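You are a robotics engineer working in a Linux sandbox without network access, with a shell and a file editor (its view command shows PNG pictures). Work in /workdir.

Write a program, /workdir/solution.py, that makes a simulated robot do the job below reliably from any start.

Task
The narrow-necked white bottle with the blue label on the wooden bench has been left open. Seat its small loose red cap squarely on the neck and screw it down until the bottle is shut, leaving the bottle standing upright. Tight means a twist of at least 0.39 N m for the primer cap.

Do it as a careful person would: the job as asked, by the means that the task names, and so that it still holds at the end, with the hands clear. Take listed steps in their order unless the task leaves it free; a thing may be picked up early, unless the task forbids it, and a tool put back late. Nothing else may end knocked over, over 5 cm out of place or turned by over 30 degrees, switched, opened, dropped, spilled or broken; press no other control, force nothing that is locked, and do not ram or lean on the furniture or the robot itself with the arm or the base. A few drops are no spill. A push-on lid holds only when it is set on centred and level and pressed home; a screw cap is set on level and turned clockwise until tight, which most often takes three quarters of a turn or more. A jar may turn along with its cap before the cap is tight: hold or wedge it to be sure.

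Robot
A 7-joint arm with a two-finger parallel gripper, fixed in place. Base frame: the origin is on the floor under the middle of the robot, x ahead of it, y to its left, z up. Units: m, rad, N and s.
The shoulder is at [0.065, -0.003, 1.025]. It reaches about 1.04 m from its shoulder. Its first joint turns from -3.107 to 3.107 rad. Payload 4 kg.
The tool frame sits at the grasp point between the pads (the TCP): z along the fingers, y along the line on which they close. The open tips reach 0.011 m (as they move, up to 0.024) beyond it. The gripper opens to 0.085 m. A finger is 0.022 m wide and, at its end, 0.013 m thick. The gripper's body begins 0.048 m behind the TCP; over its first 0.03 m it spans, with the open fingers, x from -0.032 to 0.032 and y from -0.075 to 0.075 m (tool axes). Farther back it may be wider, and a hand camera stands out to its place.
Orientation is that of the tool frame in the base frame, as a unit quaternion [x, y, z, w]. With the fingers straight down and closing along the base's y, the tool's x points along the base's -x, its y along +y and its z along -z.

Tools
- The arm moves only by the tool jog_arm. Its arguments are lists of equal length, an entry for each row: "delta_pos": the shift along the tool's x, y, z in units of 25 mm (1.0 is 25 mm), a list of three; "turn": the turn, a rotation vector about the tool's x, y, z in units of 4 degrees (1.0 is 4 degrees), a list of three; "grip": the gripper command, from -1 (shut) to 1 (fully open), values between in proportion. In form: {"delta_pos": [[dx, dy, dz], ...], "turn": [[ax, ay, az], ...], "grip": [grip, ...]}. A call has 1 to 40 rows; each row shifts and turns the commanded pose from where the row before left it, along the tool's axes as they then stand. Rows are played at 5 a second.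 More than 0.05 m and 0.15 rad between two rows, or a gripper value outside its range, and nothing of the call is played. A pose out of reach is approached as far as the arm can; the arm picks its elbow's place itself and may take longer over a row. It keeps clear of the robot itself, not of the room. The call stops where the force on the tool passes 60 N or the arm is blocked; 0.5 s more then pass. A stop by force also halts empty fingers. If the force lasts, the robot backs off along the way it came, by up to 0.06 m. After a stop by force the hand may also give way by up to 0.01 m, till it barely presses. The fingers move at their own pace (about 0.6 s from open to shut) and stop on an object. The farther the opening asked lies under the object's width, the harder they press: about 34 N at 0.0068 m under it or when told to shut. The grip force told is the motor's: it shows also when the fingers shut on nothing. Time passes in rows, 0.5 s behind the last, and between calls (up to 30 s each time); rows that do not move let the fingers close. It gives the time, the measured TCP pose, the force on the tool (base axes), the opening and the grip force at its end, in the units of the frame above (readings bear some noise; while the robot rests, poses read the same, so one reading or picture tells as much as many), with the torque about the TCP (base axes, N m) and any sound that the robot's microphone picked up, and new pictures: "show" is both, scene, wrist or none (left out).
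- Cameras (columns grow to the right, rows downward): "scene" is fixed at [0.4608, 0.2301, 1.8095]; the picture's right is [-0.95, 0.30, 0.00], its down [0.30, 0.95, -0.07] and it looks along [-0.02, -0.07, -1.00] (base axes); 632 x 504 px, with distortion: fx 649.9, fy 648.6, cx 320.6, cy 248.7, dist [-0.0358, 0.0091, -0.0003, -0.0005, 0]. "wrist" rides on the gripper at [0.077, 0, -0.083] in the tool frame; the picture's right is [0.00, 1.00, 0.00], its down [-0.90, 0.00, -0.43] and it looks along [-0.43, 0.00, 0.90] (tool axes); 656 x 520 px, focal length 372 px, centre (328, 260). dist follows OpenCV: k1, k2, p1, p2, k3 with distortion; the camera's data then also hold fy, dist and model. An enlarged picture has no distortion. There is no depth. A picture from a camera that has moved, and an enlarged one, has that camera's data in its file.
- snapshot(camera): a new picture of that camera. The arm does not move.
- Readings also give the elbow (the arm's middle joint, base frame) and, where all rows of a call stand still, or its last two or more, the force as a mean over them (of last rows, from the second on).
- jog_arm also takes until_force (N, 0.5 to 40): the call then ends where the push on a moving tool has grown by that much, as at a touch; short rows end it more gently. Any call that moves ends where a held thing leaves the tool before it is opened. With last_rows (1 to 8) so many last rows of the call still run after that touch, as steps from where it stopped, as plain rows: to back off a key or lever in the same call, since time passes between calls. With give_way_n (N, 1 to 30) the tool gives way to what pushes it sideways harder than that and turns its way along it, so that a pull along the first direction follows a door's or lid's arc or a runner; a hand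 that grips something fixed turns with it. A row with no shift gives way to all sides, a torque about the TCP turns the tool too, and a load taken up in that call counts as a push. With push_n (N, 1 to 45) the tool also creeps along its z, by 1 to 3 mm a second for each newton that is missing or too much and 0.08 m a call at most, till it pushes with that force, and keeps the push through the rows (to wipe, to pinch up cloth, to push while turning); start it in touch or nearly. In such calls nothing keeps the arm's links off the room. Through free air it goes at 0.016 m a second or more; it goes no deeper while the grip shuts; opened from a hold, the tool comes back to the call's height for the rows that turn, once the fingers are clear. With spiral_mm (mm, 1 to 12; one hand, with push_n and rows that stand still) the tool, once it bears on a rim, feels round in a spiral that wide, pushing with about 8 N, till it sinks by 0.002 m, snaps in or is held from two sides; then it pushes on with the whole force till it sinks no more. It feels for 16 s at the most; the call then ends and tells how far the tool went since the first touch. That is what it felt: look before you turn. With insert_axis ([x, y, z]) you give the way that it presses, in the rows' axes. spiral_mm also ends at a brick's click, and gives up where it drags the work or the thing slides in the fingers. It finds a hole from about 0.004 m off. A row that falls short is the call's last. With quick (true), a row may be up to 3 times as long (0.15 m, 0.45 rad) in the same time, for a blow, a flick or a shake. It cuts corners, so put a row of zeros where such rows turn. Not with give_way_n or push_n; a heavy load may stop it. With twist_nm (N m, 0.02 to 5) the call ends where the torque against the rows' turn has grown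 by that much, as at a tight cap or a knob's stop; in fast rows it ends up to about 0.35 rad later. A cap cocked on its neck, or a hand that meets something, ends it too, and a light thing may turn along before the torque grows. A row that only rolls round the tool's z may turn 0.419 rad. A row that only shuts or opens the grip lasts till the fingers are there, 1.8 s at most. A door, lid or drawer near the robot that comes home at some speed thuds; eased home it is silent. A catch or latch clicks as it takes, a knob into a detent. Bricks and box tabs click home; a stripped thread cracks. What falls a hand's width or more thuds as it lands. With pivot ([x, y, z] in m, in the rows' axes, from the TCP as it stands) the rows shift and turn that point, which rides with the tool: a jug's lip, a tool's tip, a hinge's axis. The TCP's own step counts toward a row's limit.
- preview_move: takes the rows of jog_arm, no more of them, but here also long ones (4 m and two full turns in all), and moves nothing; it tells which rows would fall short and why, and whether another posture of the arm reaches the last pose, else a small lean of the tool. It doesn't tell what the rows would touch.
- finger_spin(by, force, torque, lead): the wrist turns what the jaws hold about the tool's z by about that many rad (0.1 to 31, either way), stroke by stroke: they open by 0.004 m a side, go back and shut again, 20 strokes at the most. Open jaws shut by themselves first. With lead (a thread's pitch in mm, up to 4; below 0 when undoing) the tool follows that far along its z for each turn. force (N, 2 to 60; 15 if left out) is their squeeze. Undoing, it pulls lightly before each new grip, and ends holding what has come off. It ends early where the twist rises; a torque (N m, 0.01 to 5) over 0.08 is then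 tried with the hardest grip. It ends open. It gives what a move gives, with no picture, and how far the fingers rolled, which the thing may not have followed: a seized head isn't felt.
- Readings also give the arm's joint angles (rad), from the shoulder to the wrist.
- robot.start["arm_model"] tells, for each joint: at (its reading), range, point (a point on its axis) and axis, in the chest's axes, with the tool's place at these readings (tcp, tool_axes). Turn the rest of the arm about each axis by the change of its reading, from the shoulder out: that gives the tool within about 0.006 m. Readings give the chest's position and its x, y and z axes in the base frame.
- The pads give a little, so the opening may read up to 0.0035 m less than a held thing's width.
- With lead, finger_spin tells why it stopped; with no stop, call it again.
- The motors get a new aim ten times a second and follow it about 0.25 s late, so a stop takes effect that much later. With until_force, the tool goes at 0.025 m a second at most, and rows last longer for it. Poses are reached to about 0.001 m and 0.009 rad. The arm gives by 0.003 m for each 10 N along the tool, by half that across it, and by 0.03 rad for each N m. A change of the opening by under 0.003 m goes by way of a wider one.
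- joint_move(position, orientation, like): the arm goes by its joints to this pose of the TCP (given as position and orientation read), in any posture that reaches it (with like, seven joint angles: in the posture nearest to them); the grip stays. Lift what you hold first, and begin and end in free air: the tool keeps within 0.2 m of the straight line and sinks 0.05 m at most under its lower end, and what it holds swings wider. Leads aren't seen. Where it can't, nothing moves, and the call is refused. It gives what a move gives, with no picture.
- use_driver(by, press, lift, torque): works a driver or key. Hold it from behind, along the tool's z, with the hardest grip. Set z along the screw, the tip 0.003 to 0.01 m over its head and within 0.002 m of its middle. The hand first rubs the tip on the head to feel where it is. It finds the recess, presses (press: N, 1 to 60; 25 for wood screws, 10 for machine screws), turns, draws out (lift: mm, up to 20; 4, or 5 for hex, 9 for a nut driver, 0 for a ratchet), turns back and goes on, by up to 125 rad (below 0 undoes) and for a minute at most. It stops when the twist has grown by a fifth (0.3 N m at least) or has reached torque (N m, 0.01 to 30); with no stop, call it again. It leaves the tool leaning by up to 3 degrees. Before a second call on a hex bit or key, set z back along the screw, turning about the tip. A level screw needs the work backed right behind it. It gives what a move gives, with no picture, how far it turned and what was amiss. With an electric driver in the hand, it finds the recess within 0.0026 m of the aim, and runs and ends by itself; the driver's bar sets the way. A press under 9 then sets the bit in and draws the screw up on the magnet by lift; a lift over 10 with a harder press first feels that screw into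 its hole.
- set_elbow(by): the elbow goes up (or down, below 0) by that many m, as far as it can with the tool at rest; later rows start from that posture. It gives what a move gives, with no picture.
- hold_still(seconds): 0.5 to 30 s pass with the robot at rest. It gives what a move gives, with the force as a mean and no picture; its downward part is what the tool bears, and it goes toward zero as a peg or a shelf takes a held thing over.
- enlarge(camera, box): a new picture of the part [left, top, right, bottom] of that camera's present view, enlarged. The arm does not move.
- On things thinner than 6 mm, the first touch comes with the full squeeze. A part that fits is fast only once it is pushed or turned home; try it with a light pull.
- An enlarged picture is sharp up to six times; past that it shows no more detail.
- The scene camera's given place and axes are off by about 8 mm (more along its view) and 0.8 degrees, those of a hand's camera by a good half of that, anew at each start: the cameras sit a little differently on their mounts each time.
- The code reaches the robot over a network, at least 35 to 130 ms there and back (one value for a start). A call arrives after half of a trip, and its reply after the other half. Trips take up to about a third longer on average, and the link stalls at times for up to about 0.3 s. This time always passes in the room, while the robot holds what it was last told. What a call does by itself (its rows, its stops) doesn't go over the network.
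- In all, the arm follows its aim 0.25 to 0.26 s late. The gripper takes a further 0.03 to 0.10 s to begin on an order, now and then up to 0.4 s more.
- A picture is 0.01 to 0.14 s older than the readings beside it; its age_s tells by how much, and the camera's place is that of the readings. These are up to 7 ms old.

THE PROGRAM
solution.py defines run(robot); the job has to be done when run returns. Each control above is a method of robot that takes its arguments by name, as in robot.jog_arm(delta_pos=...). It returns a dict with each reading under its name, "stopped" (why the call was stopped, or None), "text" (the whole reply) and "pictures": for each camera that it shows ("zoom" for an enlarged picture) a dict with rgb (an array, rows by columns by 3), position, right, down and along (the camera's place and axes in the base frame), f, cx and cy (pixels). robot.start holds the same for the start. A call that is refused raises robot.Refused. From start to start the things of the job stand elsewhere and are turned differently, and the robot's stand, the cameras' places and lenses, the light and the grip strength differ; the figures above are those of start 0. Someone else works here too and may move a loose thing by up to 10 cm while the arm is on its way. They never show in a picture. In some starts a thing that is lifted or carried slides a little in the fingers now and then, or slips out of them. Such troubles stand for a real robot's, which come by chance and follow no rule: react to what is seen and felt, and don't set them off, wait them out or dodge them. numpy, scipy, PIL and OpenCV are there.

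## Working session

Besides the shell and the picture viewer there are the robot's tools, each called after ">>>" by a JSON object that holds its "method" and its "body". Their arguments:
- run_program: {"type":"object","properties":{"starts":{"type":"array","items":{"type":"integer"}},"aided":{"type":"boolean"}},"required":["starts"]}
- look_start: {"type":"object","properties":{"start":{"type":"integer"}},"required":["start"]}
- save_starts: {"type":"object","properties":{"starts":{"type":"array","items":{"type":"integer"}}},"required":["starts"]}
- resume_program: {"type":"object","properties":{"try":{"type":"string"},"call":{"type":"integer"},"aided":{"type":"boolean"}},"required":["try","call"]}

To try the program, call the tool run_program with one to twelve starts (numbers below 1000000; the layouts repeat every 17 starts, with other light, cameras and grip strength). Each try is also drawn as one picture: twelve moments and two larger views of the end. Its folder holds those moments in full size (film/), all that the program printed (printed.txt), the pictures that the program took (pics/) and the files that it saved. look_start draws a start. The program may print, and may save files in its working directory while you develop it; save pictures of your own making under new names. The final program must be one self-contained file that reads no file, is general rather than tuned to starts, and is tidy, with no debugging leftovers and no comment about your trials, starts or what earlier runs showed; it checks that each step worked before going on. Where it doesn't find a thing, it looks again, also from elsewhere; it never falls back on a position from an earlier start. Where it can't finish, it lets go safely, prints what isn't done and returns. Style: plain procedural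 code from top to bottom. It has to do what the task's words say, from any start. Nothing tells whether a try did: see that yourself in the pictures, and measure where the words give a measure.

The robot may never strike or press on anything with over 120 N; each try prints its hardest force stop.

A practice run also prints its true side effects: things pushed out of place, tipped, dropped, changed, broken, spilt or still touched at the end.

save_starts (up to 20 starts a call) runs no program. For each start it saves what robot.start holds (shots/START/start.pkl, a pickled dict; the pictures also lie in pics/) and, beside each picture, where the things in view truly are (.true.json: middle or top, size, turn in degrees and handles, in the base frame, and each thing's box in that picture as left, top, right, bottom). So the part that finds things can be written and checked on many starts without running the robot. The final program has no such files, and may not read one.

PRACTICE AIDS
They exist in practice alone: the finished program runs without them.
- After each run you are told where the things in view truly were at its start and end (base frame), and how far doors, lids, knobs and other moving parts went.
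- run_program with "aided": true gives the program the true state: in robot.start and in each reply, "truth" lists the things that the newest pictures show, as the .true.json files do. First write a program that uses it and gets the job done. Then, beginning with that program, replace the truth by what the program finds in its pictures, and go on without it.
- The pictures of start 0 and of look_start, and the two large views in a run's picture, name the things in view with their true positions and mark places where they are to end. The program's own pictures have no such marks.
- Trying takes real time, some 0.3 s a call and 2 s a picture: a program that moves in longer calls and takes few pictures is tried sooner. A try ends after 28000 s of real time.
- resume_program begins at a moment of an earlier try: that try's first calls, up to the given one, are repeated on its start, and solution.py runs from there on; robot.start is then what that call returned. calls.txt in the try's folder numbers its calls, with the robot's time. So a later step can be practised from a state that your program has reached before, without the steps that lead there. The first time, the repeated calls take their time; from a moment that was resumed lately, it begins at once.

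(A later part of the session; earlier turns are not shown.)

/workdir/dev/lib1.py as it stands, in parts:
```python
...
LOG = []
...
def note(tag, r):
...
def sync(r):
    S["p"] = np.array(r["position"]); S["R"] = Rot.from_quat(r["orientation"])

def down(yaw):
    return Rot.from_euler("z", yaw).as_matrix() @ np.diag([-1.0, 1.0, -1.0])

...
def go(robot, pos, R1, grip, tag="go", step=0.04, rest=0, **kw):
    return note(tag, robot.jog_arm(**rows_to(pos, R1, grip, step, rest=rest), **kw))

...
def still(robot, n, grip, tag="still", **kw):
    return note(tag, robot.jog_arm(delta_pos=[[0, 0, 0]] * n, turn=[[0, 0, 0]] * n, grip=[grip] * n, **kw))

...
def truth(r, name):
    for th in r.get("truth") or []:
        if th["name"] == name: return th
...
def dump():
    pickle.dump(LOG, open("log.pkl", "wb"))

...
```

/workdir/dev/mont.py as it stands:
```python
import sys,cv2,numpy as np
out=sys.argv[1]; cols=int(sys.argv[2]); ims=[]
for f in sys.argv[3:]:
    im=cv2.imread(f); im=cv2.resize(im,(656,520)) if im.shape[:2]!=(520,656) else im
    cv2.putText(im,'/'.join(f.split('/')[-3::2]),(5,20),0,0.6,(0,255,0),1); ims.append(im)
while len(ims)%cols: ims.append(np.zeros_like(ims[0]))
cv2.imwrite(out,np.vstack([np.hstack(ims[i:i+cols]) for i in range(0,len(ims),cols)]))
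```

>>> {"method": "resume_program", "body": {"try": "003_start4", "call": 28, "aided": true}}

```text
start 4: the program ran to its end; ended at 188 s after 91 calls; force stops 0; side effects: none; picture: runs/008_start4/film.png
truly, at the start (base frame, m): primer bottle middle [0.513, 0.176, 0.934], turned -101.0 degrees; primer cap middle [0.622, 0.17, 0.858], turned -45.0 degrees; wiping rag middle [0.789, 0.107, 0.851]
truly, at the end (base frame, m): primer bottle middle [0.514, 0.179, 0.934], turned -166.0 degrees; primer cap middle [0.514, 0.179, 1.014], turned 97.0 degrees; rubber stamp middle [0.728, 0.347, 0.889], turned -45.0 degrees; cement pot middle [0.657, 0.417, 0.875], turned -45.0 degrees; wiping rag middle [0.789, 0.107, 0.851]; measuring beaker middle [0.421, 0.569, 0.897], turned -45.0 degrees; right-foot shoe sole middle [0.271, 0.491, 0.86], turned -42.0 degrees; ink pad middle [0.884, 0.007, 0.858], turned -45.0 degrees
yaw=-20.4 lean=[0.74 0.22] F=[-1.3, -2.3, 45.4] T=[-0.11, 0.31, 0.03] w=0.0083 g=1.1 j7=1.984
     mean force: [-0.87, -2.57, 43.06]
      COP mm [-3.4  8.8]
bal: t=175.5 p=[0.5137, 0.1805, 1.0449] e=[ 0.7  1.1 -6.9] yaw=-20.4 lean=[0.04 0.23] F=[-0.4, -1.9, 44.4] T=[-0.09, 0.06, 0.01] w=0.0083 g=0.4 j7=1.988
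     mean force: [-1.39, -1.63, 44.96]
      COP mm [4.5 4.9]
bal: t=176.9 p=[0.5134, 0.1803, 1.045] e=[ 0.4  0.9 -6.8] yaw=-20.4 lean=[0.15 0.21] F=[-0.5, -2.1, 44.5] T=[-0.05, 0.04, 0.04] w=0.0083 g=0.2 j7=1.988
     mean force: [-0.48, -0.88, 45.35]
      COP mm [1.1 2.6]
bal: t=178.3 p=[0.5134, 0.1805, 1.0449] e=[ 0.4  1.1 -6.9] yaw=-20.4 lean=[ 0.09 -0.13] F=[0.5, -1.4, 45.5] T=[-0.06, -0.04, -0.01] w=0.0083 g=0.3 j7=1.986
     mean force: [0.94, -0.64, 45.36]
      COP mm [-3.1  1.4]
bal: t=179.7 p=[0.5137, 0.1807, 1.0449] e=[ 0.7  1.3 -6.9] yaw=-20.4 lean=[-0.02 -0.11] F=[-0.8, -1.0, 46.0] T=[-0.06, 0.07, 0.01] w=0.0083 g=1.2 j7=1.986
     mean force: [0.24, -0.79, 45.07]
      COP mm [-2.6  2. ]
bal: t=181.1 p=[0.5137, 0.1808, 1.0449] e=[ 0.7  1.4 -6.9] yaw=-20.4 lean=[-0.04 -0.23] F=[-0.5, -1.5, 45.5] T=[-0.03, 0.03, 0.02] w=0.0083 g=0.8 j7=1.986
     mean force: [-0.79, -1.38, 45.89]
      COP mm [2.6 5.1]
bal: t=182.5 p=[0.5133, 0.1802, 1.0449] e=[ 0.3  0.8 -6.9] yaw=-20.4 lean=[0.25 0.07] F=[0.8, 0.3, 51.1] T=[-0.03, 0.01, 0.0] w=0.0079 g=0.4 j7=1.986
     mean force: [0.69, -0.47, 51.17]
      COP mm [-2.8  1.2]
bal: t=183.8 p=[0.5134, 0.1803, 1.0449] e=[ 0.4  0.9 -6.9] yaw=-20.4 lean=[0.13 0.09] F=[-0.7, -0.5, 53.2] T=[0.01, 0.02, -0.03] w=0.0079 g=0.9 j7=1.988
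     mean force: [-0.21, -0.25, 52.77]
      COP mm [0.4 1.1]
bal: t=185.2 p=[0.5134, 0.1803, 1.0449] e=[ 0.4  0.9 -6.9] yaw=-20.4 lean=[0.13 0.09] F=[-0.1, -0.6, 52.8] T=[0.0, 0.04, 0.01] w=0.0079 g=1.3 j7=1.988
     mean force: [-0.36, -0.47, 53.19]
      COP mm [0.5 1.7]
top P55 thr0.44: t=186.4 p=[0.5145, 0.1803, 1.0456] e=[ 1.5  0.9 -6.2] yaw=-22.3 lean=[0.16 0.2 ] F=[-1.4, 0.2, 3.5] T=[-0.03, 0.05, 0.05] w=0.0079 g=0.0 j7=1.963
     stopped in row 3: the torque grew by the amount asked; the commanded pose is now the measured one
      TRUE [([0.514, 0.179, 0.934], -166.0, 0), ([0.514, 0.179, 1.014], 97.0, 0)]
off: t=187.6 p=[0.5141, 0.1808, 1.0524] e=[-0.4  0.5 -1.2] yaw=-22.3 lean=[0.04 0.22] F=[0.0, -0.1, -0.2] T=[0.01, 0.02, 0.05] w=0.0079 g=0.0 j7=1.965
     mean force: [-0.15, 0.38, 0.33]
      TRUE [([0.514, 0.179, 0.934], -166.0, 0), ([0.514, 0.179, 1.014], 97.0, 0)]
```

```bash
cd /workdir; grep -v "mean force" $(ls -d runs/* | tail -1)/printed.txt | grep -v "^trim\|^down"| sed -e 's/ e=\[[^]]*\]//; s/ j7=.*//; s/t=[0-9.]* //' | cut -c1-200
```

```text
start: p=[0.5137, 0.1767, 1.0311] yaw=80.2 lean=[ 0.32 -0.03] F=[-1.4, -0.3, 14.9] T=[-0.09, 0.32, 0.07] w=0.0311 g=33.6
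unload: p=[0.5135, 0.1765, 1.0312] yaw=80.2 lean=[ 0.31 -0.19] F=[-0.4, -0.3, 0.0] T=[0.0, 0.02, -0.02] w=0.0311 g=33.7
open: p=[0.5134, 0.1765, 1.0311] yaw=80.2 lean=[ 0.31 -0.19] F=[0.5, -0.1, 0.5] T=[-0.04, 0.01, 0.0] w=0.0511 g=0.0
up: p=[0.5146, 0.1761, 1.0704] yaw=80.2 lean=[ 0.32 -0.03] F=[-0.3, 0.3, 0.2] T=[0.0, 0.01, 0.01] w=0.0511 g=0.0
roll: p=[0.5126, 0.1768, 1.0718] yaw=0.1 lean=[-0.34  0.11] F=[-0.6, -0.7, -0.4] T=[-0.02, 0.0, 0.03] w=0.0511 g=0.1
      TRUE [([0.514, 0.177, 0.934], -147.0, 0), ([0.514, 0.177, 1.014], 125.0, 0)]
press: p=[0.5147, 0.1782, 1.0459] yaw=-20.1 lean=[ 0.56 -0.1 ] F=[-1.2, -0.9, 15.8] T=[-0.07, 0.11, 0.02] w=0.008 g=0.1
bal: p=[0.5147, 0.1783, 1.0456] yaw=-20.0 lean=[ 0.81 -0.03] F=[-3.0, -2.4, 29.2] T=[-0.02, 0.24, 0.02] w=0.008 g=0.1
      COP mm [ 9.3 13.4]
bal: p=[0.5148, 0.1779, 1.0456] yaw=-20.2 lean=[0.51 0.26] F=[-1.6, -1.4, 30.0] T=[-0.07, 0.09, 0.05] w=0.008 g=0.1
      COP mm [ 5.6 10.4]
bal: p=[0.5145, 0.1778, 1.0456] yaw=-20.2 lean=[0.6  0.13] F=[0.4, -1.6, 30.7] T=[-0.02, 0.08, 0.02] w=0.008 g=0.0
      COP mm [-2.2  4.6]
bal: p=[0.5145, 0.1783, 1.0454] yaw=-20.2 lean=[0.83 0.09] F=[-0.6, -2.1, 44.8] T=[-0.11, 0.17, 0.0] w=0.008 g=0.7
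      COP mm [-2.2  7. ]
bal: p=[0.515, 0.1783, 1.0452] yaw=-20.3 lean=[0.25 0.07] F=[-0.5, -1.9, 44.4] T=[-0.1, 0.09, 0.03] w=0.008 g=0.3
      COP mm [1.5 5.9]
bal: p=[0.5147, 0.1779, 1.0452] yaw=-20.3 lean=[0.29 0.3 ] F=[0.4, -1.2, 44.5] T=[-0.07, 0.03, 0.04] w=0.008 g=0.2
      COP mm [-1.3  2.9]
bal: p=[0.5152, 0.1784, 1.0452] yaw=-20.3 lean=[-0.02 -0.11] F=[0.2, -1.8, 46.1] T=[-0.05, 0.05, 0.01] w=0.008 g=0.7
      COP mm [1.4 4.3]
bal: p=[0.5151, 0.1781, 1.0452] yaw=-20.3 lean=[0. 0.] F=[-0.8, -0.6, 44.5] T=[-0.02, 0.02, 0.02] w=0.008 g=0.1
      COP mm [0.7 3.2]
top P45 thr0.28: p=[0.5153, 0.1786, 1.046] yaw=-24.0 lean=[ 0.2  -0.16] F=[0.9, 0.2, 2.7] T=[0.0, 0.03, 0.04] w=0.008 g=0.1
     stopped in row 3: the torque grew by the amount asked; the commanded pose is now the measured one
      TRUE [([0.514, 0.177, 0.934], -147.0, 0), ([0.514, 0.178, 1.014], 121.0, 0)]
off: p=[0.5149, 0.1784, 1.0521] yaw=-24.1 lean=[ 0.2  -0.16] F=[1.1, 0.2, -0.5] T=[-0.01, -0.02, 0.0] w=0.008 g=0.1
      TRUE [([0.514, 0.177, 0.934], -147.0, 0), ([0.514, 0.177, 1.014], 121.0, 0)]
press: p=[0.514, 0.1767, 1.0457] yaw=-19.8 lean=[ 0.45 -0.08] F=[-0.6, 0.0, 13.6] T=[0.01, 0.06, -0.02] w=0.008 g=0.1
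bal: p=[0.514, 0.1771, 1.0455] yaw=-19.8 lean=[0.83 0.09] F=[-0.6, -1.2, 30.0] T=[-0.03, 0.14, 0.02] w=0.008 g=0.0
      COP mm [5.9 8.9]
bal: p=[0.5143, 0.177, 1.0455] yaw=-19.9 lean=[0.38 0.17] F=[-0.8, -1.3, 30.1] T=[-0.04, 0.1, 0.0] w=0.008 g=0.0
      COP mm [2.6 7.2]
bal: p=[0.5144, 0.1772, 1.0454] yaw=-19.9 lean=[ 0.09 -0.13] F=[0.1, -1.7, 30.8] T=[0.0, -0.01, 0.0] w=0.008 g=0.1
      COP mm [2.6 5.2]
bal: p=[0.5145, 0.1778, 1.0451] yaw=-20.0 lean=[ 0.32 -0.17] F=[0.6, -2.9, 44.4] T=[-0.11, 0.12, 0.01] w=0.0084 g=1.6
      COP mm [-0.9  7.8]
bal: p=[0.5147, 0.1774, 1.0451] yaw=-20.0 lean=[0.13 0.09] F=[-1.6, -1.7, 45.8] T=[-0.08, 0.08, 0.0] w=0.0077 g=0.8
      COP mm [3.6 6.1]
bal: p=[0.5141, 0.177, 1.0453] yaw=-20.0 lean=[0.27 0.19] F=[0.1, -1.0, 45.2] T=[0.01, 0.01, -0.01] w=0.0077 g=0.6
      COP mm [-0.9  4.4]
bal: p=[0.5141, 0.177, 1.0453] yaw=-20.0 lean=[0.29 0.3 ] F=[0.7, -0.6, 45.3] T=[-0.02, 0.02, 0.0] w=0.0077 g=0.8
      COP mm [0.9 2.5]
bal: p=[0.5142, 0.1772, 1.0453] yaw=-20.1 lean=[ 0.11 -0.02] F=[0.3, -1.3, 44.7] T=[-0.02, 0.0, 0.03] w=0.0077 g=0.1
      COP mm [-1.7 -0.1]
top P45 thr0.32: p=[0.5151, 0.1774, 1.0456] yaw=-21.4 lean=[0.25 0.07] F=[-0.8, -0.3, 3.7] T=[-0.02, -0.01, 0.04] w=0.0077 g=0.1
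     stopped in row 3: the torque grew by the amount asked; the commanded pose is now the measured one
      TRUE [([0.514, 0.177, 0.934], -147.0, 0), ([0.514, 0.177, 1.014], 119.0, 0)]
off: p=[0.5146, 0.1771, 1.0523] yaw=-21.5 lean=[0.16 0.2 ] F=[-0.6, -0.4, 0.4] T=[0.02, 0.01, 0.01] w=0.0077 g=0.1
      TRUE [([0.514, 0.177, 0.934], -147.0, 0), ([0.514, 0.177, 1.014], 119.0, 0)]
press: p=[0.514, 0.1777, 1.0455] yaw=-20.0 lean=[ 0.41 -0.31] F=[0.0, 0.7, 15.4] T=[0.0, 0.03, 0.02] w=0.0077 g=0.1
bal: p=[0.5141, 0.1781, 1.0453] yaw=-20.0 lean=[ 0.79 -0.14] F=[-1.4, -0.6, 29.4] T=[-0.03, 0.18, 0.01] w=0.0077 g=0.2
      COP mm [3.4 7.3]
bal: p=[0.5142, 0.1779, 1.0453] yaw=-20.0 lean=[0.49 0.15] F=[-1.3, -1.9, 29.6] T=[-0.07, 0.11, 0.04] w=0.0077 g=0.0
      COP mm [4.5 6.4]
bal: p=[0.5142, 0.178, 1.0452] yaw=-20.1 lean=[ 0.21 -0.15] F=[0.6, 0.2, 32.4] T=[0.0, 0.02, 0.03] w=0.0077 g=0.0
      COP mm [-2.3  3.8]
bal: p=[0.5142, 0.1784, 1.0451] yaw=-20.2 lean=[ 0.43 -0.19] F=[-0.2, -1.8, 44.6] T=[-0.07, 0.16, 0.06] w=0.0086 g=1.0
      COP mm [-1.6  7.4]
bal: p=[0.5144, 0.1781, 1.0451] yaw=-20.3 lean=[ 0.34 -0.06] F=[-1.1, -1.3, 44.9] T=[-0.08, 0.11, 0.01] w=0.0081 g=1.1
      COP mm [1.9 5. ]
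bal: p=[0.5144, 0.1776, 1.0452] yaw=-20.0 lean=[0.17 0.32] F=[0.9, -0.9, 44.8] T=[-0.06, 0.06, -0.08] w=0.0081 g=0.9
      COP mm [-1.8  2.6]
bal: p=[0.5147, 0.178, 1.045] yaw=-20.0 lean=[0. 0.] F=[-0.8, -1.2, 44.8] T=[-0.05, 0.04, 0.01] w=0.0081 g=0.5
      COP mm [1.2 2.6]
bal: p=[0.5147, 0.178, 1.045] yaw=-20.0 lean=[0. 0.] F=[0.6, -1.1, 45.2] T=[0.0, 0.05, -0.01] w=0.0081 g=0.7
      COP mm [-0.5  3.6]
top P45 thr0.36: p=[0.5153, 0.1782, 1.0458] yaw=-21.6 lean=[0.13 0.09] F=[0.3, 0.3, 2.0] T=[-0.02, 0.0, 0.04] w=0.0081 g=0.0
     stopped in row 3: the torque grew by the amount asked; the commanded pose is now the measured one
      TRUE [([0.514, 0.178, 0.934], -149.0, 0), ([0.514, 0.178, 1.014], 116.0, 0)]
off: p=[0.5138, 0.1786, 1.0537] yaw=-21.7 lean=[0.13 0.09] F=[0.2, -1.0, -0.6] T=[-0.01, -0.01, -0.01] w=0.0081 g=0.2
      TRUE [([0.514, 0.177, 0.934], -149.0, 0), ([0.514, 0.177, 1.014], 116.0, 0)]
press: p=[0.5144, 0.1781, 1.0454] yaw=-20.3 lean=[0.38 0.17] F=[-0.8, -0.5, 14.4] T=[0.03, 0.09, 0.01] w=0.0081 g=0.0
bal: p=[0.5145, 0.1786, 1.0452] yaw=-20.3 lean=[0.74 0.22] F=[-2.8, -2.3, 30.2] T=[-0.06, 0.2, 0.01] w=0.0081 g=0.4
      COP mm [12.4  9.6]
bal: p=[0.5144, 0.1786, 1.0452] yaw=-20.3 lean=[ 0.45 -0.08] F=[-0.6, -1.6, 29.1] T=[-0.02, 0.08, -0.01] w=0.0081 g=0.0
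      COP mm [1.4 9.1]
bal: p=[0.5144, 0.1785, 1.0449] yaw=-20.4 lean=[ 0.09 -0.13] F=[-1.3, -1.4, 30.0] T=[-0.02, 0.03, 0.01] w=0.0081 g=0.2
      COP mm [5.5 6.5]
bal: p=[0.5142, 0.1785, 1.0448] yaw=-20.4 lean=[0.47 0.03] F=[-0.2, -0.6, 44.0] T=[-0.02, 0.16, 0.01] w=0.0081 g=0.9
      COP mm [-1.5  4.7]
bal: p=[0.5142, 0.1785, 1.0448] yaw=-20.4 lean=[0.47 0.03] F=[-1.2, -0.9, 44.2] T=[-0.04, 0.11, -0.02] w=0.0081 g=0.7
      COP mm [1.4 3.4]
bal: p=[0.5146, 0.1785, 1.0447] yaw=-20.4 lean=[-0.09  0.13] F=[-1.3, -2.3, 43.7] T=[-0.07, 0.01, 0.01] w=0.0081 g=1.0
      COP mm [3.7 4.9]
bal: p=[0.5143, 0.1783, 1.0446] yaw=-20.4 lean=[0.02 0.11] F=[-0.5, 0.8, 44.8] T=[-0.08, -0.03, 0.01] w=0.0081 g=0.4
      COP mm [0.7 2.6]
bal: p=[0.5142, 0.1782, 1.0446] yaw=-20.4 lean=[0.04 0.23] F=[0.4, -1.5, 45.2] T=[-0.05, 0.01, -0.01] w=0.0081 g=0.2
      COP mm [-2.6  1.9]
top P45 thr0.4: p=[0.5139, 0.1788, 1.0448] yaw=-34.4 lean=[ 0.33 -0.1 ] F=[-0.5, -0.2, 44.2] T=[0.03, 0.07, 0.35] w=0.0081 g=0.1
      TRUE [([0.514, 0.178, 0.934], -162.0, 0), ([0.514, 0.178, 1.014], 103.0, 0)]
unload: p=[0.5139, 0.1759, 1.0463] yaw=-35.1 lean=[-1.37 -0.53] F=[0.0, 0.9, 3.2] T=[0.04, -0.06, 0.01] w=0.0081 g=0.1
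off: p=[0.5136, 0.1756, 1.0527] yaw=-35.2 lean=[-1.48 -0.49] F=[-0.6, 0.6, 0.0] T=[-0.02, 0.02, 0.0] w=0.0081 g=0.0
      TRUE [([0.514, 0.178, 0.934], -163.0, 0), ([0.514, 0.178, 1.014], 102.0, 0)]
press: p=[0.5145, 0.178, 1.0454] yaw=-19.9 lean=[ 0.32 -0.17] F=[-1.8, -2.0, 14.5] T=[-0.03, 0.03, 0.01] w=0.0081 g=0.1
bal: p=[0.5145, 0.1782, 1.0452] yaw=-19.9 lean=[ 0.7  -0.01] F=[-0.6, -1.4, 29.9] T=[-0.01, 0.17, 0.0] w=0.0081 g=1.4
      COP mm [ 6.2 12.7]
bal: p=[0.5146, 0.1781, 1.0452] yaw=-19.9 lean=[0.49 0.15] F=[-0.7, -2.4, 29.6] T=[-0.05, 0.12, 0.0] w=0.0081 g=0.1
      COP mm [3.8 7.7]
bal: p=[0.5147, 0.1781, 1.0451] yaw=-19.9 lean=[ 0.09 -0.13] F=[-0.6, -0.9, 29.1] T=[-0.02, 0.05, 0.05] w=0.0081 g=0.0
      COP mm [1.1 8.9]
bal: p=[0.5145, 0.1784, 1.045] yaw=-19.9 lean=[ 0.45 -0.08] F=[-0.7, -1.4, 44.2] T=[-0.06, 0.15, 0.06] w=0.0085 g=0.8
      COP mm [-1.   8.2]
bal: p=[0.5147, 0.1782, 1.045] yaw=-20.0 lean=[0.27 0.19] F=[-0.8, -1.6, 45.3] T=[-0.08, 0.11, 0.05] w=0.008 g=0.2
      COP mm [0.6 5.4]
bal: p=[0.5147, 0.1782, 1.045] yaw=-20.0 lean=[0.27 0.19] F=[-1.2, -1.8, 45.0] T=[-0.04, 0.1, 0.0] w=0.008 g=0.6
      COP mm [0.2 6.7]
bal: p=[0.5145, 0.1778, 1.045] yaw=-20.0 lean=[0.04 0.23] F=[0.5, -1.2, 45.0] T=[-0.03, -0.05, 0.04] w=0.008 g=0.4
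      COP mm [-2.   2.9]
bal: p=[0.5145, 0.1778, 1.0449] yaw=-20.0 lean=[0.04 0.23] F=[0.9, -0.3, 45.3] T=[-0.04, -0.03, 0.0] w=0.008 g=0.1
      COP mm [-3.9  2.1]
bal: p=[0.5145, 0.1778, 1.0449] yaw=-20.0 lean=[0.04 0.23] F=[0.8, 0.7, 45.6] T=[-0.02, -0.05, -0.02] w=0.008 g=0.2
      COP mm [-1.7  2.4]
bal: p=[0.5149, 0.1781, 1.0449] yaw=-20.1 lean=[0. 0.] F=[-0.3, 1.0, 49.6] T=[0.02, 0.04, -0.02] w=0.008 g=0.6
      COP mm [-1.3  1.5]
bal: p=[0.5149, 0.1781, 1.0449] yaw=-20.1 lean=[0.02 0.11] F=[-0.3, -0.7, 52.2] T=[-0.03, 0.03, 0.0] w=0.008 g=0.8
      COP mm [2.1 0.3]
bal: p=[0.5146, 0.178, 1.0448] yaw=-20.0 lean=[0.15 0.21] F=[0.3, 0.2, 54.0] T=[0.02, 0.02, 0.01] w=0.0082 g=1.5
      COP mm [-2.3  1.2]
top P55 thr0.4: p=[0.5156, 0.178, 1.0457] yaw=-21.3 lean=[0.25 0.07] F=[0.0, -1.1, 4.8] T=[-0.03, -0.01, 0.04] w=0.0083 g=0.0
     stopped in row 3: the torque grew by the amount asked; the commanded pose is now the measured one
      TRUE [([0.514, 0.179, 0.934], -163.0, 0), ([0.514, 0.179, 1.014], 100.0, 0)]
off: p=[0.515, 0.1786, 1.0523] yaw=-21.4 lean=[0.13 0.09] F=[0.5, 0.6, 0.3] T=[-0.05, 0.0, 0.01] w=0.0083 g=0.0
      TRUE [([0.514, 0.179, 0.934], -163.0, 0), ([0.514, 0.179, 1.014], 100.0, 0)]
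press: p=[0.5134, 0.1803, 1.0455] yaw=-20.5 lean=[0.47 0.03] F=[-1.0, -1.1, 14.9] T=[-0.05, 0.09, 0.03] w=0.0083 g=0.0
bal: p=[0.5133, 0.1805, 1.0452] yaw=-20.5 lean=[0.83 0.08] F=[-2.1, -1.4, 28.9] T=[-0.08, 0.24, 0.03] w=0.0083 g=0.5
      COP mm [ 8.5 11.6]
bal: p=[0.5138, 0.1805, 1.0452] yaw=-20.3 lean=[ 0.34 -0.06] F=[-0.1, -0.7, 30.8] T=[-0.07, 0.11, 0.05] w=0.0083 g=0.3
      COP mm [-0.2 10.6]
bal: p=[0.5133, 0.1802, 1.0451] yaw=-20.3 lean=[0.36 0.05] F=[0.0, -1.6, 30.3] T=[-0.05, 0.06, 0.03] w=0.0083 g=0.0
      COP mm [1.4 4.7]
bal: p=[0.5136, 0.1806, 1.045] yaw=-20.4 lean=[0.74 0.22] F=[-1.3, -2.3, 45.4] T=[-0.11, 0.31, 0.03] w=0.0083 g=1.1
      COP mm [-3.4  8.8]
bal: p=[0.5137, 0.1805, 1.0449] yaw=-20.4 lean=[0.04 0.23] F=[-0.4, -1.9, 44.4] T=[-0.09, 0.06, 0.01] w=0.0083 g=0.4
      COP mm [4.5 4.9]
bal: p=[0.5134, 0.1803, 1.045] yaw=-20.4 lean=[0.15 0.21] F=[-0.5, -2.1, 44.5] T=[-0.05, 0.04, 0.04] w=0.0083 g=0.2
      COP mm [1.1 2.6]
bal: p=[0.5134, 0.1805, 1.0449] yaw=-20.4 lean=[ 0.09 -0.13] F=[0.5, -1.4, 45.5] T=[-0.06, -0.04, -0.01] w=0.0083 g=0.3
      COP mm [-3.1  1.4]
bal: p=[0.5137, 0.1807, 1.0449] yaw=-20.4 lean=[-0.02 -0.11] F=[-0.8, -1.0, 46.0] T=[-0.06, 0.07, 0.01] w=0.0083 g=1.2
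      COP mm [-2.6  2. ]
bal: p=[0.5137, 0.1808, 1.0449] yaw=-20.4 lean=[-0.04 -0.23] F=[-0.5, -1.5, 45.5] T=[-0.03, 0.03, 0.02] w=0.0083 g=0.8
      COP mm [2.6 5.1]
bal: p=[0.5133, 0.1802, 1.0449] yaw=-20.4 lean=[0.25 0.07] F=[0.8, 0.3, 51.1] T=[-0.03, 0.01, 0.0] w=0.0079 g=0.4
      COP mm [-2.8  1.2]
bal: p=[0.5134, 0.1803, 1.0449] yaw=-20.4 lean=[0.13 0.09] F=[-0.7, -0.5, 53.2] T=[0.01, 0.02, -0.03] w=0.0079 g=0.9
      COP mm [0.4 1.1]
bal: p=[0.5134, 0.1803, 1.0449] yaw=-20.4 lean=[0.13 0.09] F=[-0.1, -0.6, 52.8] T=[0.0, 0.04, 0.01] w=0.0079 g=1.3
      COP mm [0.5 1.7]
top P55 thr0.44: p=[0.5145, 0.1803, 1.0456] yaw=-22.3 lean=[0.16 0.2 ] F=[-1.4, 0.2, 3.5] T=[-0.03, 0.05, 0.05] w=0.0079 g=0.0
     stopped in row 3: the torque grew by the amount asked; the commanded pose is now the measured one
      TRUE [([0.514, 0.179, 0.934], -166.0, 0), ([0.514, 0.179, 1.014], 97.0, 0)]
off: p=[0.5141, 0.1808, 1.0524] yaw=-22.3 lean=[0.04 0.22] F=[0.0, -0.1, -0.2] T=[0.01, 0.02, 0.05] w=0.0079 g=0.0
      TRUE [([0.514, 0.179, 0.934], -166.0, 0), ([0.514, 0.179, 1.014], 97.0, 0)]
```

```bash
cd /workdir; cat dev/lib1.py > solution.py; cat >> solution.py <<'E'

def proj(pic, P):
    d = np.array(P) - pic["position"]
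    z = d @ pic["along"]
    return np.array([pic["cx"] + pic["f"] * (d @ pic["right"]) / z, pic["cy"] + pic["f"] * (d @ pic["down"]) / z])

def zoom(robot, cam, pic, P, half, tag):
    u, v = proj(pic, P)
    h, w = pic["rgb"].shape[:2]
    hv = half * h / w
    u = min(max(u, half), w - half); v = min(max(v, hv), h - hv)
    z = robot.enlarge(camera=cam, box=[int(u - half), int(v - hv), int(u + half), int(v + hv)])
    print(tag, z["text"], {k: v for k, v in z["pictures"]["zoom"].items() if k != "rgb"}, list(z))
    LOG.append((tag, z))

def run(robot):
    r = note("start", robot.start); sync(r)
    sc = r["pictures"]["scene"]
    try:
        b = np.array(truth(r, "primer bottle")["centre"]); c = np.array(truth(r, "primer cap")["centre"])
        zoom(robot, "scene", sc, b + [0, 0, 0.05], 55, "neck")
        zoom(robot, "scene", sc, c, 55, "cap")
        for yaw in (20, -70):
            r = go(robot, [0.56, -0.1, 1.12], down(np.radians(yaw)), 0.2, "hand", rest=3, show="scene")
        for yaw, z in ((0, 1.06), (-90, 1.06), (-180, 1.12)):
            r = go(robot, [b[0], b[1], z], down(np.radians(yaw)), 1, "orbit", rest=3, show="wrist")
            zoom(robot, "wrist", r["pictures"]["wrist"], [b[0], b[1], 1.018], 82, "mouth")
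        Y = down(np.radians(-225))
        r = go(robot, [c[0], c[1], 1.12], Y, 0.3, "cap", rest=2)
        r = go(robot, [c[0], c[1], 0.91], Y, 0.3, "cap", rest=3, show="both")
        zoom(robot, "wrist", r["pictures"]["wrist"], c, 82, "cap")
        r = go(robot, [c[0], c[1], 0.876], Y, 0.3, "cap", step=0.01, rest=3)
        r = still(robot, 2, -1, "grip", show="both")
        zoom(robot, "wrist", r["pictures"]["wrist"], c, 82, "held")
        r = go(robot, [c[0], c[1], 1.09], Y, -1, "cap", rest=3, show="wrist")
        zoom(robot, "wrist", r["pictures"]["wrist"], np.array(r["position"]) - [0, 0, 0.018], 82, "held")
        r = go(robot, [0.56, -0.05, 1.2], Rot.from_euler("x", -100, degrees=True).as_matrix() @ down(np.radians(-225)), -1, "show", rest=3, show="scene")
        zoom(robot, "scene", sc, np.array(r["position"]), 55, "inside")
    finally:
        dump()
E
```

```text
(no output)
```

>>> {"method": "run_program", "body": {"starts": [4], "aided": true}}

```text
start 4: the program ran to its end; ended at 33 s after 20 calls; force stops 0; side effects: primer/cap is still touched; picture: runs/009_start4/film.png
truly, at the start (base frame, m): primer bottle middle [0.513, 0.176, 0.934], turned -101.0 degrees; primer cap middle [0.622, 0.17, 0.858], turned -45.0 degrees; wiping rag middle [0.789, 0.107, 0.851]
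truly, at the end (base frame, m): primer bottle middle [0.513, 0.176, 0.934], turned -101.0 degrees; primer cap middle [0.56, -0.068, 1.202], turned 10.0 degrees; wiping rag middle [0.789, 0.107, 0.851]
[0.28, -0.15, 0.49]
cap: t=22.5 p=[0.6241, 0.1716, 0.9093] e=[ 2.1  1.6 -0.7] yaw=135.0 lean=[-0.11  0.04] F=[-0.4, -0.9, -0.8] T=[0.01, 0.02, -0.03] w=0.0554 g=0.0 j7=-1.288
     mean force: [0.11, 0.19, -0.33]
cap 4.00 times; it has an f, cx and cy of its own {'position': array([0.679 , 0.1169, 0.9917]), 'right': array([-7.077e-01, -7.065e-01,  2.000e-04]), 'down': array([-0.6377,  0.6389,  0.4303]), 'along': array([-0.3042,  0.3044, -0.9027]), 'f': 1488.7, 'cx': 304.0, 'cy': 140.0, 'age_s': 0.023} ['stopped', 'text', '4.00 times; it has an f, cx and cy of its own', 'truth', 'pictures']
cap: t=24.7 p=[0.6228, 0.1713, 0.8764] e=[0.8 1.3 0.4] yaw=135.0 lean=[-0.11  0.04] F=[-0.1, -0.5, 0.0] T=[0.0, 0.01, -0.01] w=0.0554 g=0.1 j7=-1.299
     mean force: [-0.26, 0.34, -0.2]
grip: t=26.1 p=[0.6228, 0.1713, 0.8764] e=[0.8 1.3 0.4] yaw=135.0 lean=[-0.11  0.04] F=[-0.7, 0.8, -0.6] T=[0.01, 0.0, 0.01] w=0.0312 g=33.9 j7=-1.299
     mean force: [0.12, -0.17, 0.1]
held 4.00 times; it has an f, cx and cy of its own {'position': array([0.6775, 0.1166, 0.9586]), 'right': array([-0.7077, -0.7065,  0.0008]), 'down': array([-0.6374,  0.639 ,  0.4306]), 'along': array([-0.3048,  0.3043, -0.9026]), 'f': 1488.7, 'cx': 312.0, 'cy': -52.0, 'age_s': 0.024} ['stopped', 'text', '4.00 times; it has an f, cx and cy of its own', 'truth', 'pictures']
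cap: t=28.7 p=[0.6206, 0.1719, 1.0919] e=[-1.4  1.9  1.9] yaw=135.0 lean=[-0.11  0.04] F=[-0.5, 0.0, 0.5] T=[0.03, 0.02, -0.01] w=0.0312 g=34.0 j7=-1.204
     mean force: [-0.25, -0.17, 1.12]
held 4.00 times; it has an f, cx and cy of its own {'position': array([0.6751, 0.1174, 1.1742]), 'right': array([-7.076e-01, -7.066e-01,  3.000e-04]), 'down': array([-0.6377,  0.6387,  0.4305]), 'along': array([-0.3043,  0.3045, -0.9026]), 'f': 1488.7, 'cx': 328.0, 'cy': -56.0, 'age_s': 0.042} ['stopped', 'text', '4.00 times; it has an f, cx and cy of its own', 'truth', 'pictures']
show: t=32.8 p=[0.5592, -0.0499, 1.1989] e=[-0.8  0.1 -1.1] yaw=-170.1 lean=[  0.12 -56.45] F=[-0.4, 0.8, -0.1] T=[0.01, -0.03, -0.02] w=0.0312 g=33.7 j7=-1.309
     mean force: [-0.13, -0.56, -0.18]
inside 5.71 times; it has an f, cx and cy of its own {'position': array([ 0.684 , -0.4524,  1.3655]), 'right': array([0.9308, 0.3654, 0.    ]), 'down': array([ 0.1395, -0.3554, -0.9242]), 'along': array([-0.3377,  0.8603, -0.3818]), 'f': 3713.2, 'cx': 61.8, 'cy': 307.6, 'age_s': 0.076} ['stopped', 'text', '5.71 times; it has an f, cx and cy of its own', 'truth', 'pictures']
```

```bash
cd /workdir; D=$(ls -d runs/* | tail -1); ls $D/pics/*.png; python3 dev/mont.py dev/a.png 4 $D/pics/*zoom.png $(ls $D/pics/*scene.png | tail -5 | head -3)
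```

```text
runs/009_start4/pics/000_scene.png
runs/009_start4/pics/000_wrist.png
runs/009_start4/pics/001_zoom.png
runs/009_start4/pics/002_zoom.png
runs/009_start4/pics/003_scene.png
runs/009_start4/pics/004_scene.png
runs/009_start4/pics/005_wrist.png
runs/009_start4/pics/006_zoom.png
runs/009_start4/pics/007_wrist.png
runs/009_start4/pics/009_zoom.png
runs/009_start4/pics/010_wrist.png
runs/009_start4/pics/011_zoom.png
runs/009_start4/pics/014_scene.png
runs/009_start4/pics/014_wrist.png
runs/009_start4/pics/015_zoom.png
runs/009_start4/pics/017_scene.png
runs/009_start4/pics/017_wrist.png
runs/009_start4/pics/018_zoom.png
runs/009_start4/pics/019_wrist.png
runs/009_start4/pics/020_zoom.png
runs/009_start4/pics/021_scene.png
runs/009_start4/pics/022_zoom.png
```

View /workdir/dev/a.png

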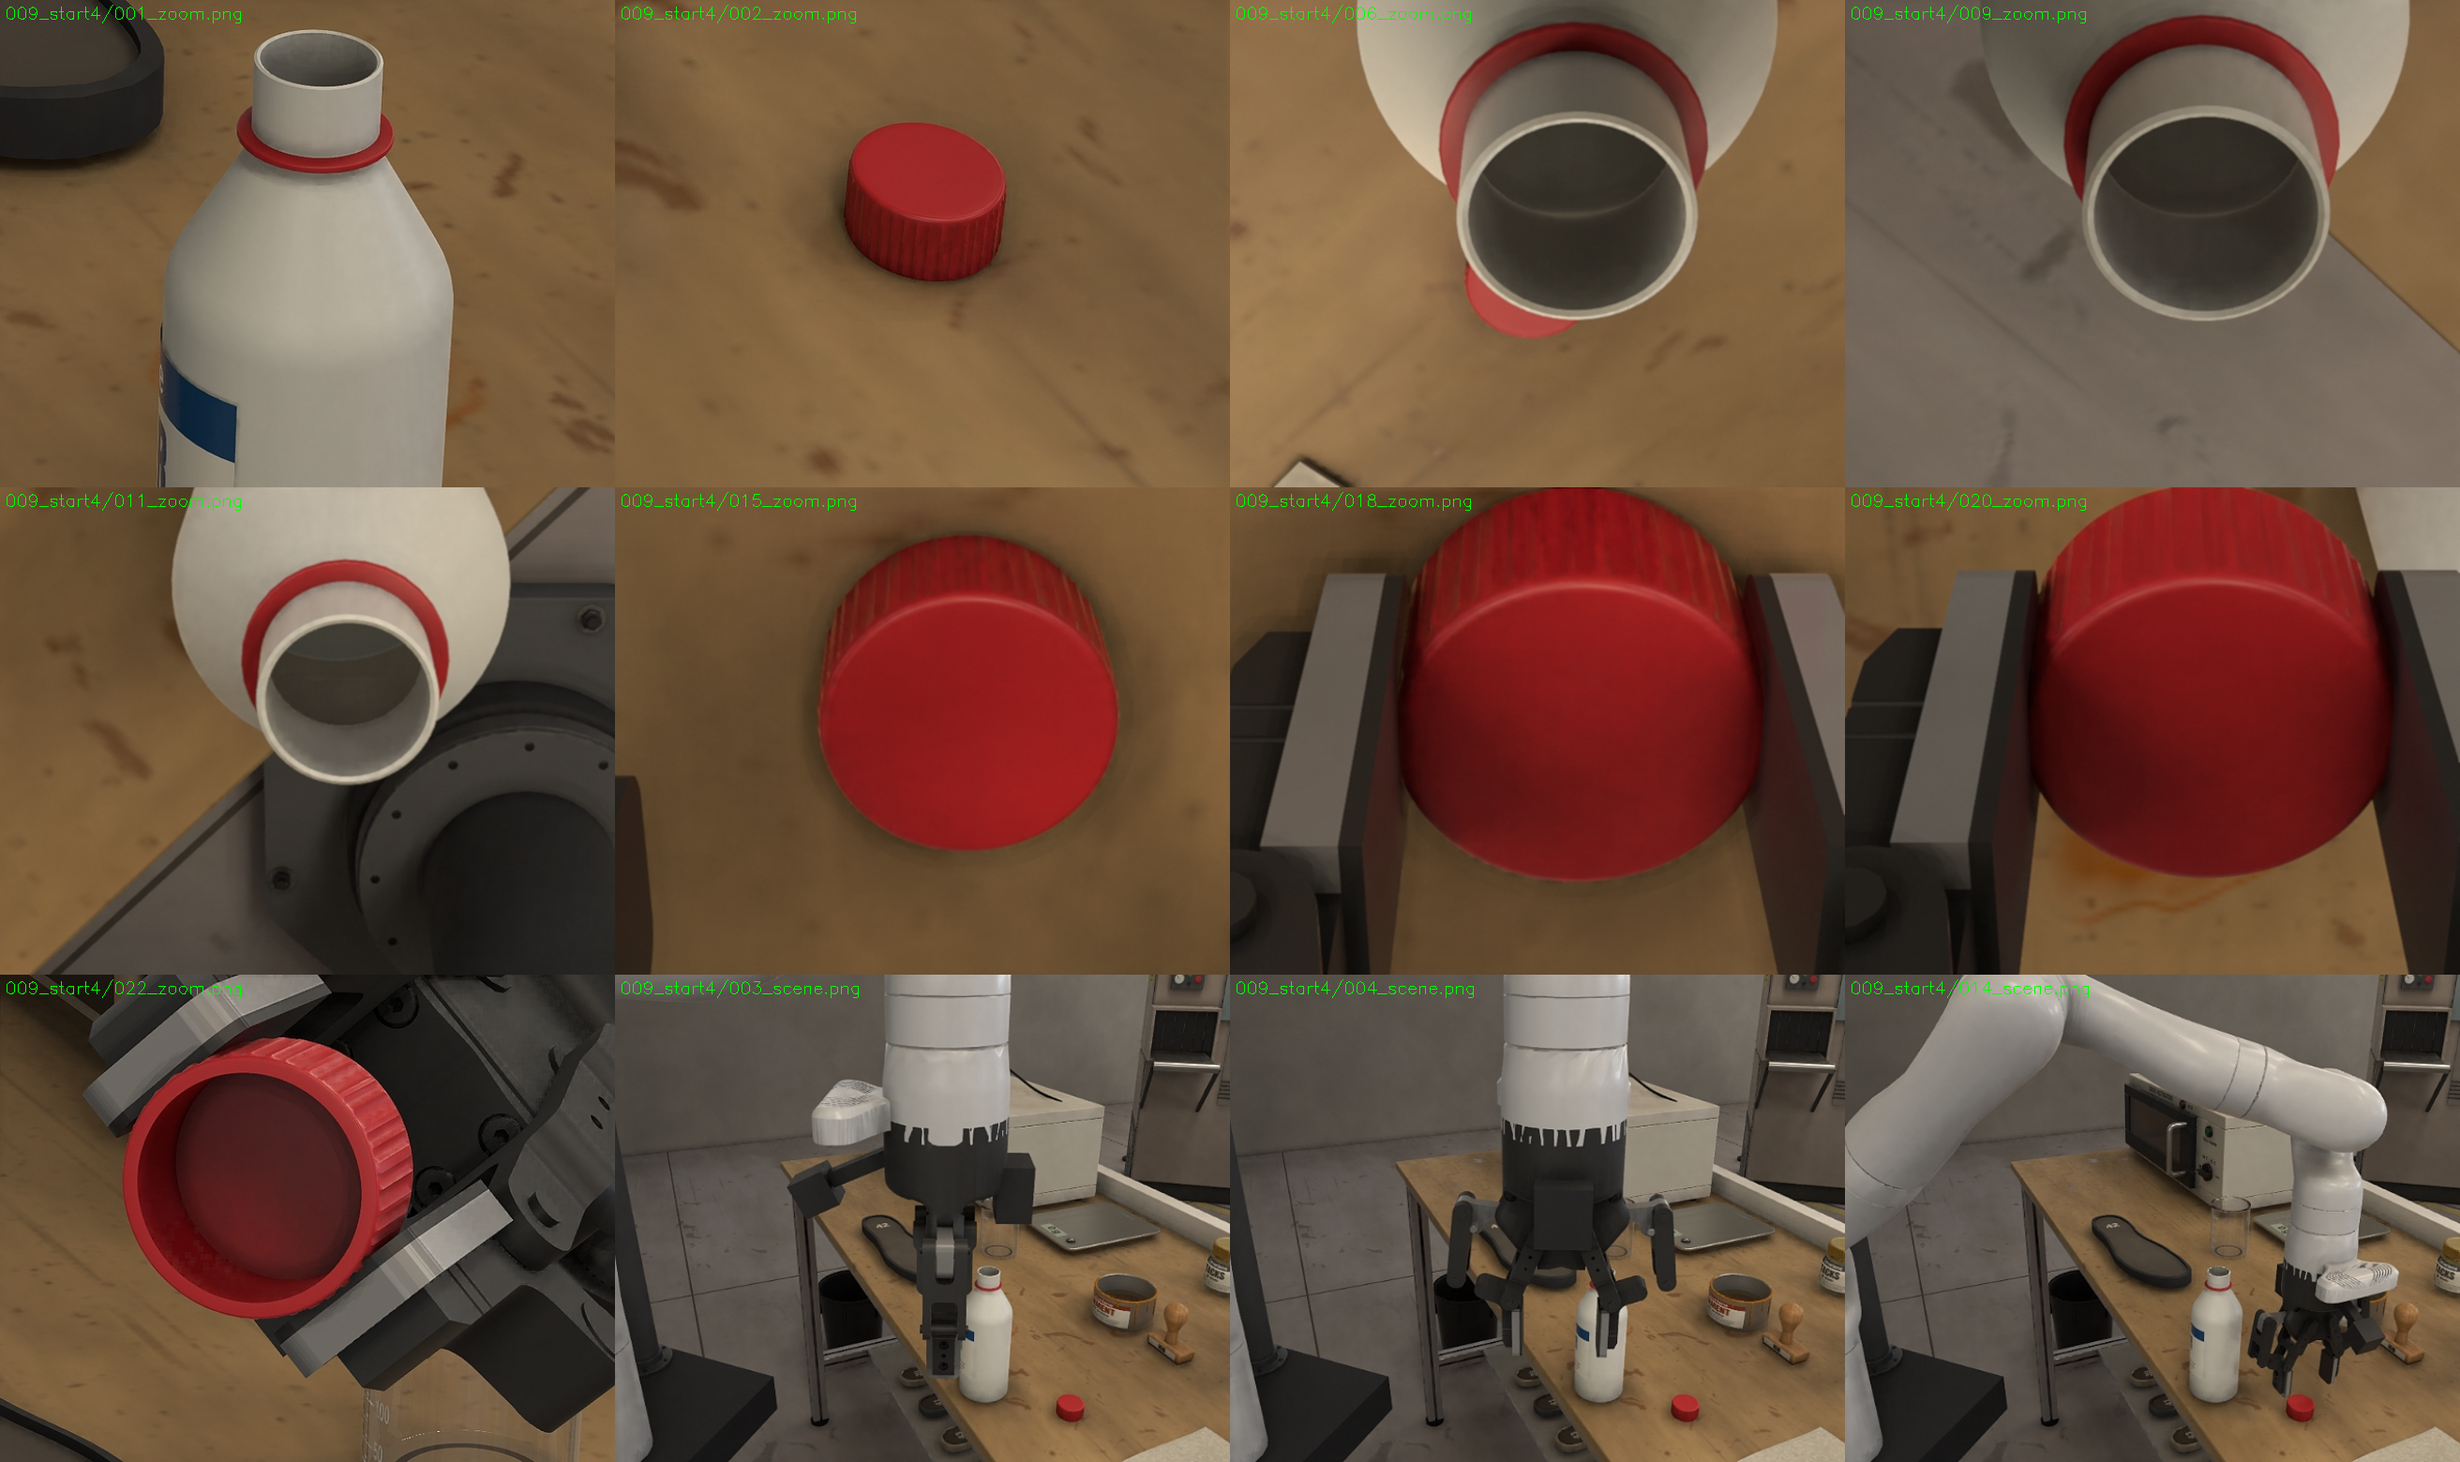

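```bash
cd /workdir; cat > dev/v1.py <<'E'
import pickle,cv2,numpy as np
def redness(rgb):
    r,g,b=np.moveaxis(rgb.astype(np.float32),2,0)
    return (r-g-np.abs(g-b))/(r+20)
ims=[]
for i in range(17):
    s=pickle.load(open(f'shots/{i}/start.pkl','rb'))
    p=s['pictures']['wrist']
    if 'dist' in p: print(i,'dist',p['dist'])
    im=np.clip(redness(p['rgb'])*400,0,255).astype(np.uint8)
    cv2.putText(im,str(i),(10,30),0,1,255,2); ims.append(im)
ims=[ims[i] for i in (0,1,2,5,6,7,10,12,13,14,15,16)]
cv2.imwrite('dev/a.png',np.vstack([np.hstack(ims[i:i+4]) for i in range(0,12,4)])[::1,::1])
L=pickle.load(open('runs/009_start4/log.pkl','rb'))
def proj(pic,P):
    d=np.array(P)-pic['position']; z=d@pic['along']
    return np.stack([pic['cx']+pic['f']*(d@pic['right'])/z,pic['cy']+pic.get('fy',pic['f'])*(d@pic['down'])/z],-1)
from scipy.spatial.transform import Rotation as Rot
out=[]
for tag,r in L:
    if tag=='hand':
        pic=r['pictures']['scene']; im=cv2.resize(pic['rgb'][:,:,::-1],None,fx=2,fy=2,interpolation=cv2.INTER_CUBIC)
        im=np.clip(im*1.6,0,255).astype(np.uint8)
        R=Rot.from_quat(r['orientation']).as_matrix(); ax=0 if not out else 1
        for a in np.arange(-0.1,0.101,0.02):
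            for h in np.arange(-0.02,0.201,0.02):
                v=np.zeros(3); v[ax]=a; v[2]=-h
                u=proj(pic,r['position']+R@v)*2
                cv2.circle(im,tuple(int(x) for x in u),3 if abs(a)>1e-6 and abs(h)>1e-6 else 5,(0,255,0) if abs(a)>1e-6 and abs(h)>1e-6 else (0,0,255),-1)
        out.append(im[100:900,250:1000])
cv2.imwrite('dev/b.png',np.hstack(out))
# pixel convention: compare a wrist picture with its zoom
for k,(tag,r) in enumerate(L):
    if tag in('mouth',):
        z=r['pictures']['zoom']; w=L[k-1][1]['pictures']['wrist']
        s=z['f']/w['f']
        yy,xx=np.mgrid[:520,:656].astype(np.float32)
        for off in (0,0.5):
            m=cv2.remap(w['rgb'],((xx+off-z['cx'])/s+w['cx']-off).astype(np.float32),((yy+off-z['cy'])/s+w['cy']-off).astype(np.float32),cv2.INTER_CUBIC)
            a=cv2.cvtColor(m,cv2.COLOR_RGB2GRAY).astype(np.float32); b=cv2.GaussianBlur(cv2.cvtColor(z['rgb'],cv2.COLOR_RGB2GRAY).astype(np.float32),(0,0),3)
            print(off,cv2.findTransformECC(a,b,np.eye(2,3,dtype=np.float32),cv2.MOTION_TRANSLATION)[1][:,2])
E
python3 dev/v1.py
```

```text
0 [1.4612589  0.69180495]
0.5 [-0.02956888 -0.8254198 ]
0 [1.5192974 1.241655 ]
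0.5 [ 0.02274098 -0.24071205]
0 [1.2228007 0.5261697]
0.5 [-0.28435963 -0.978107  ]
```

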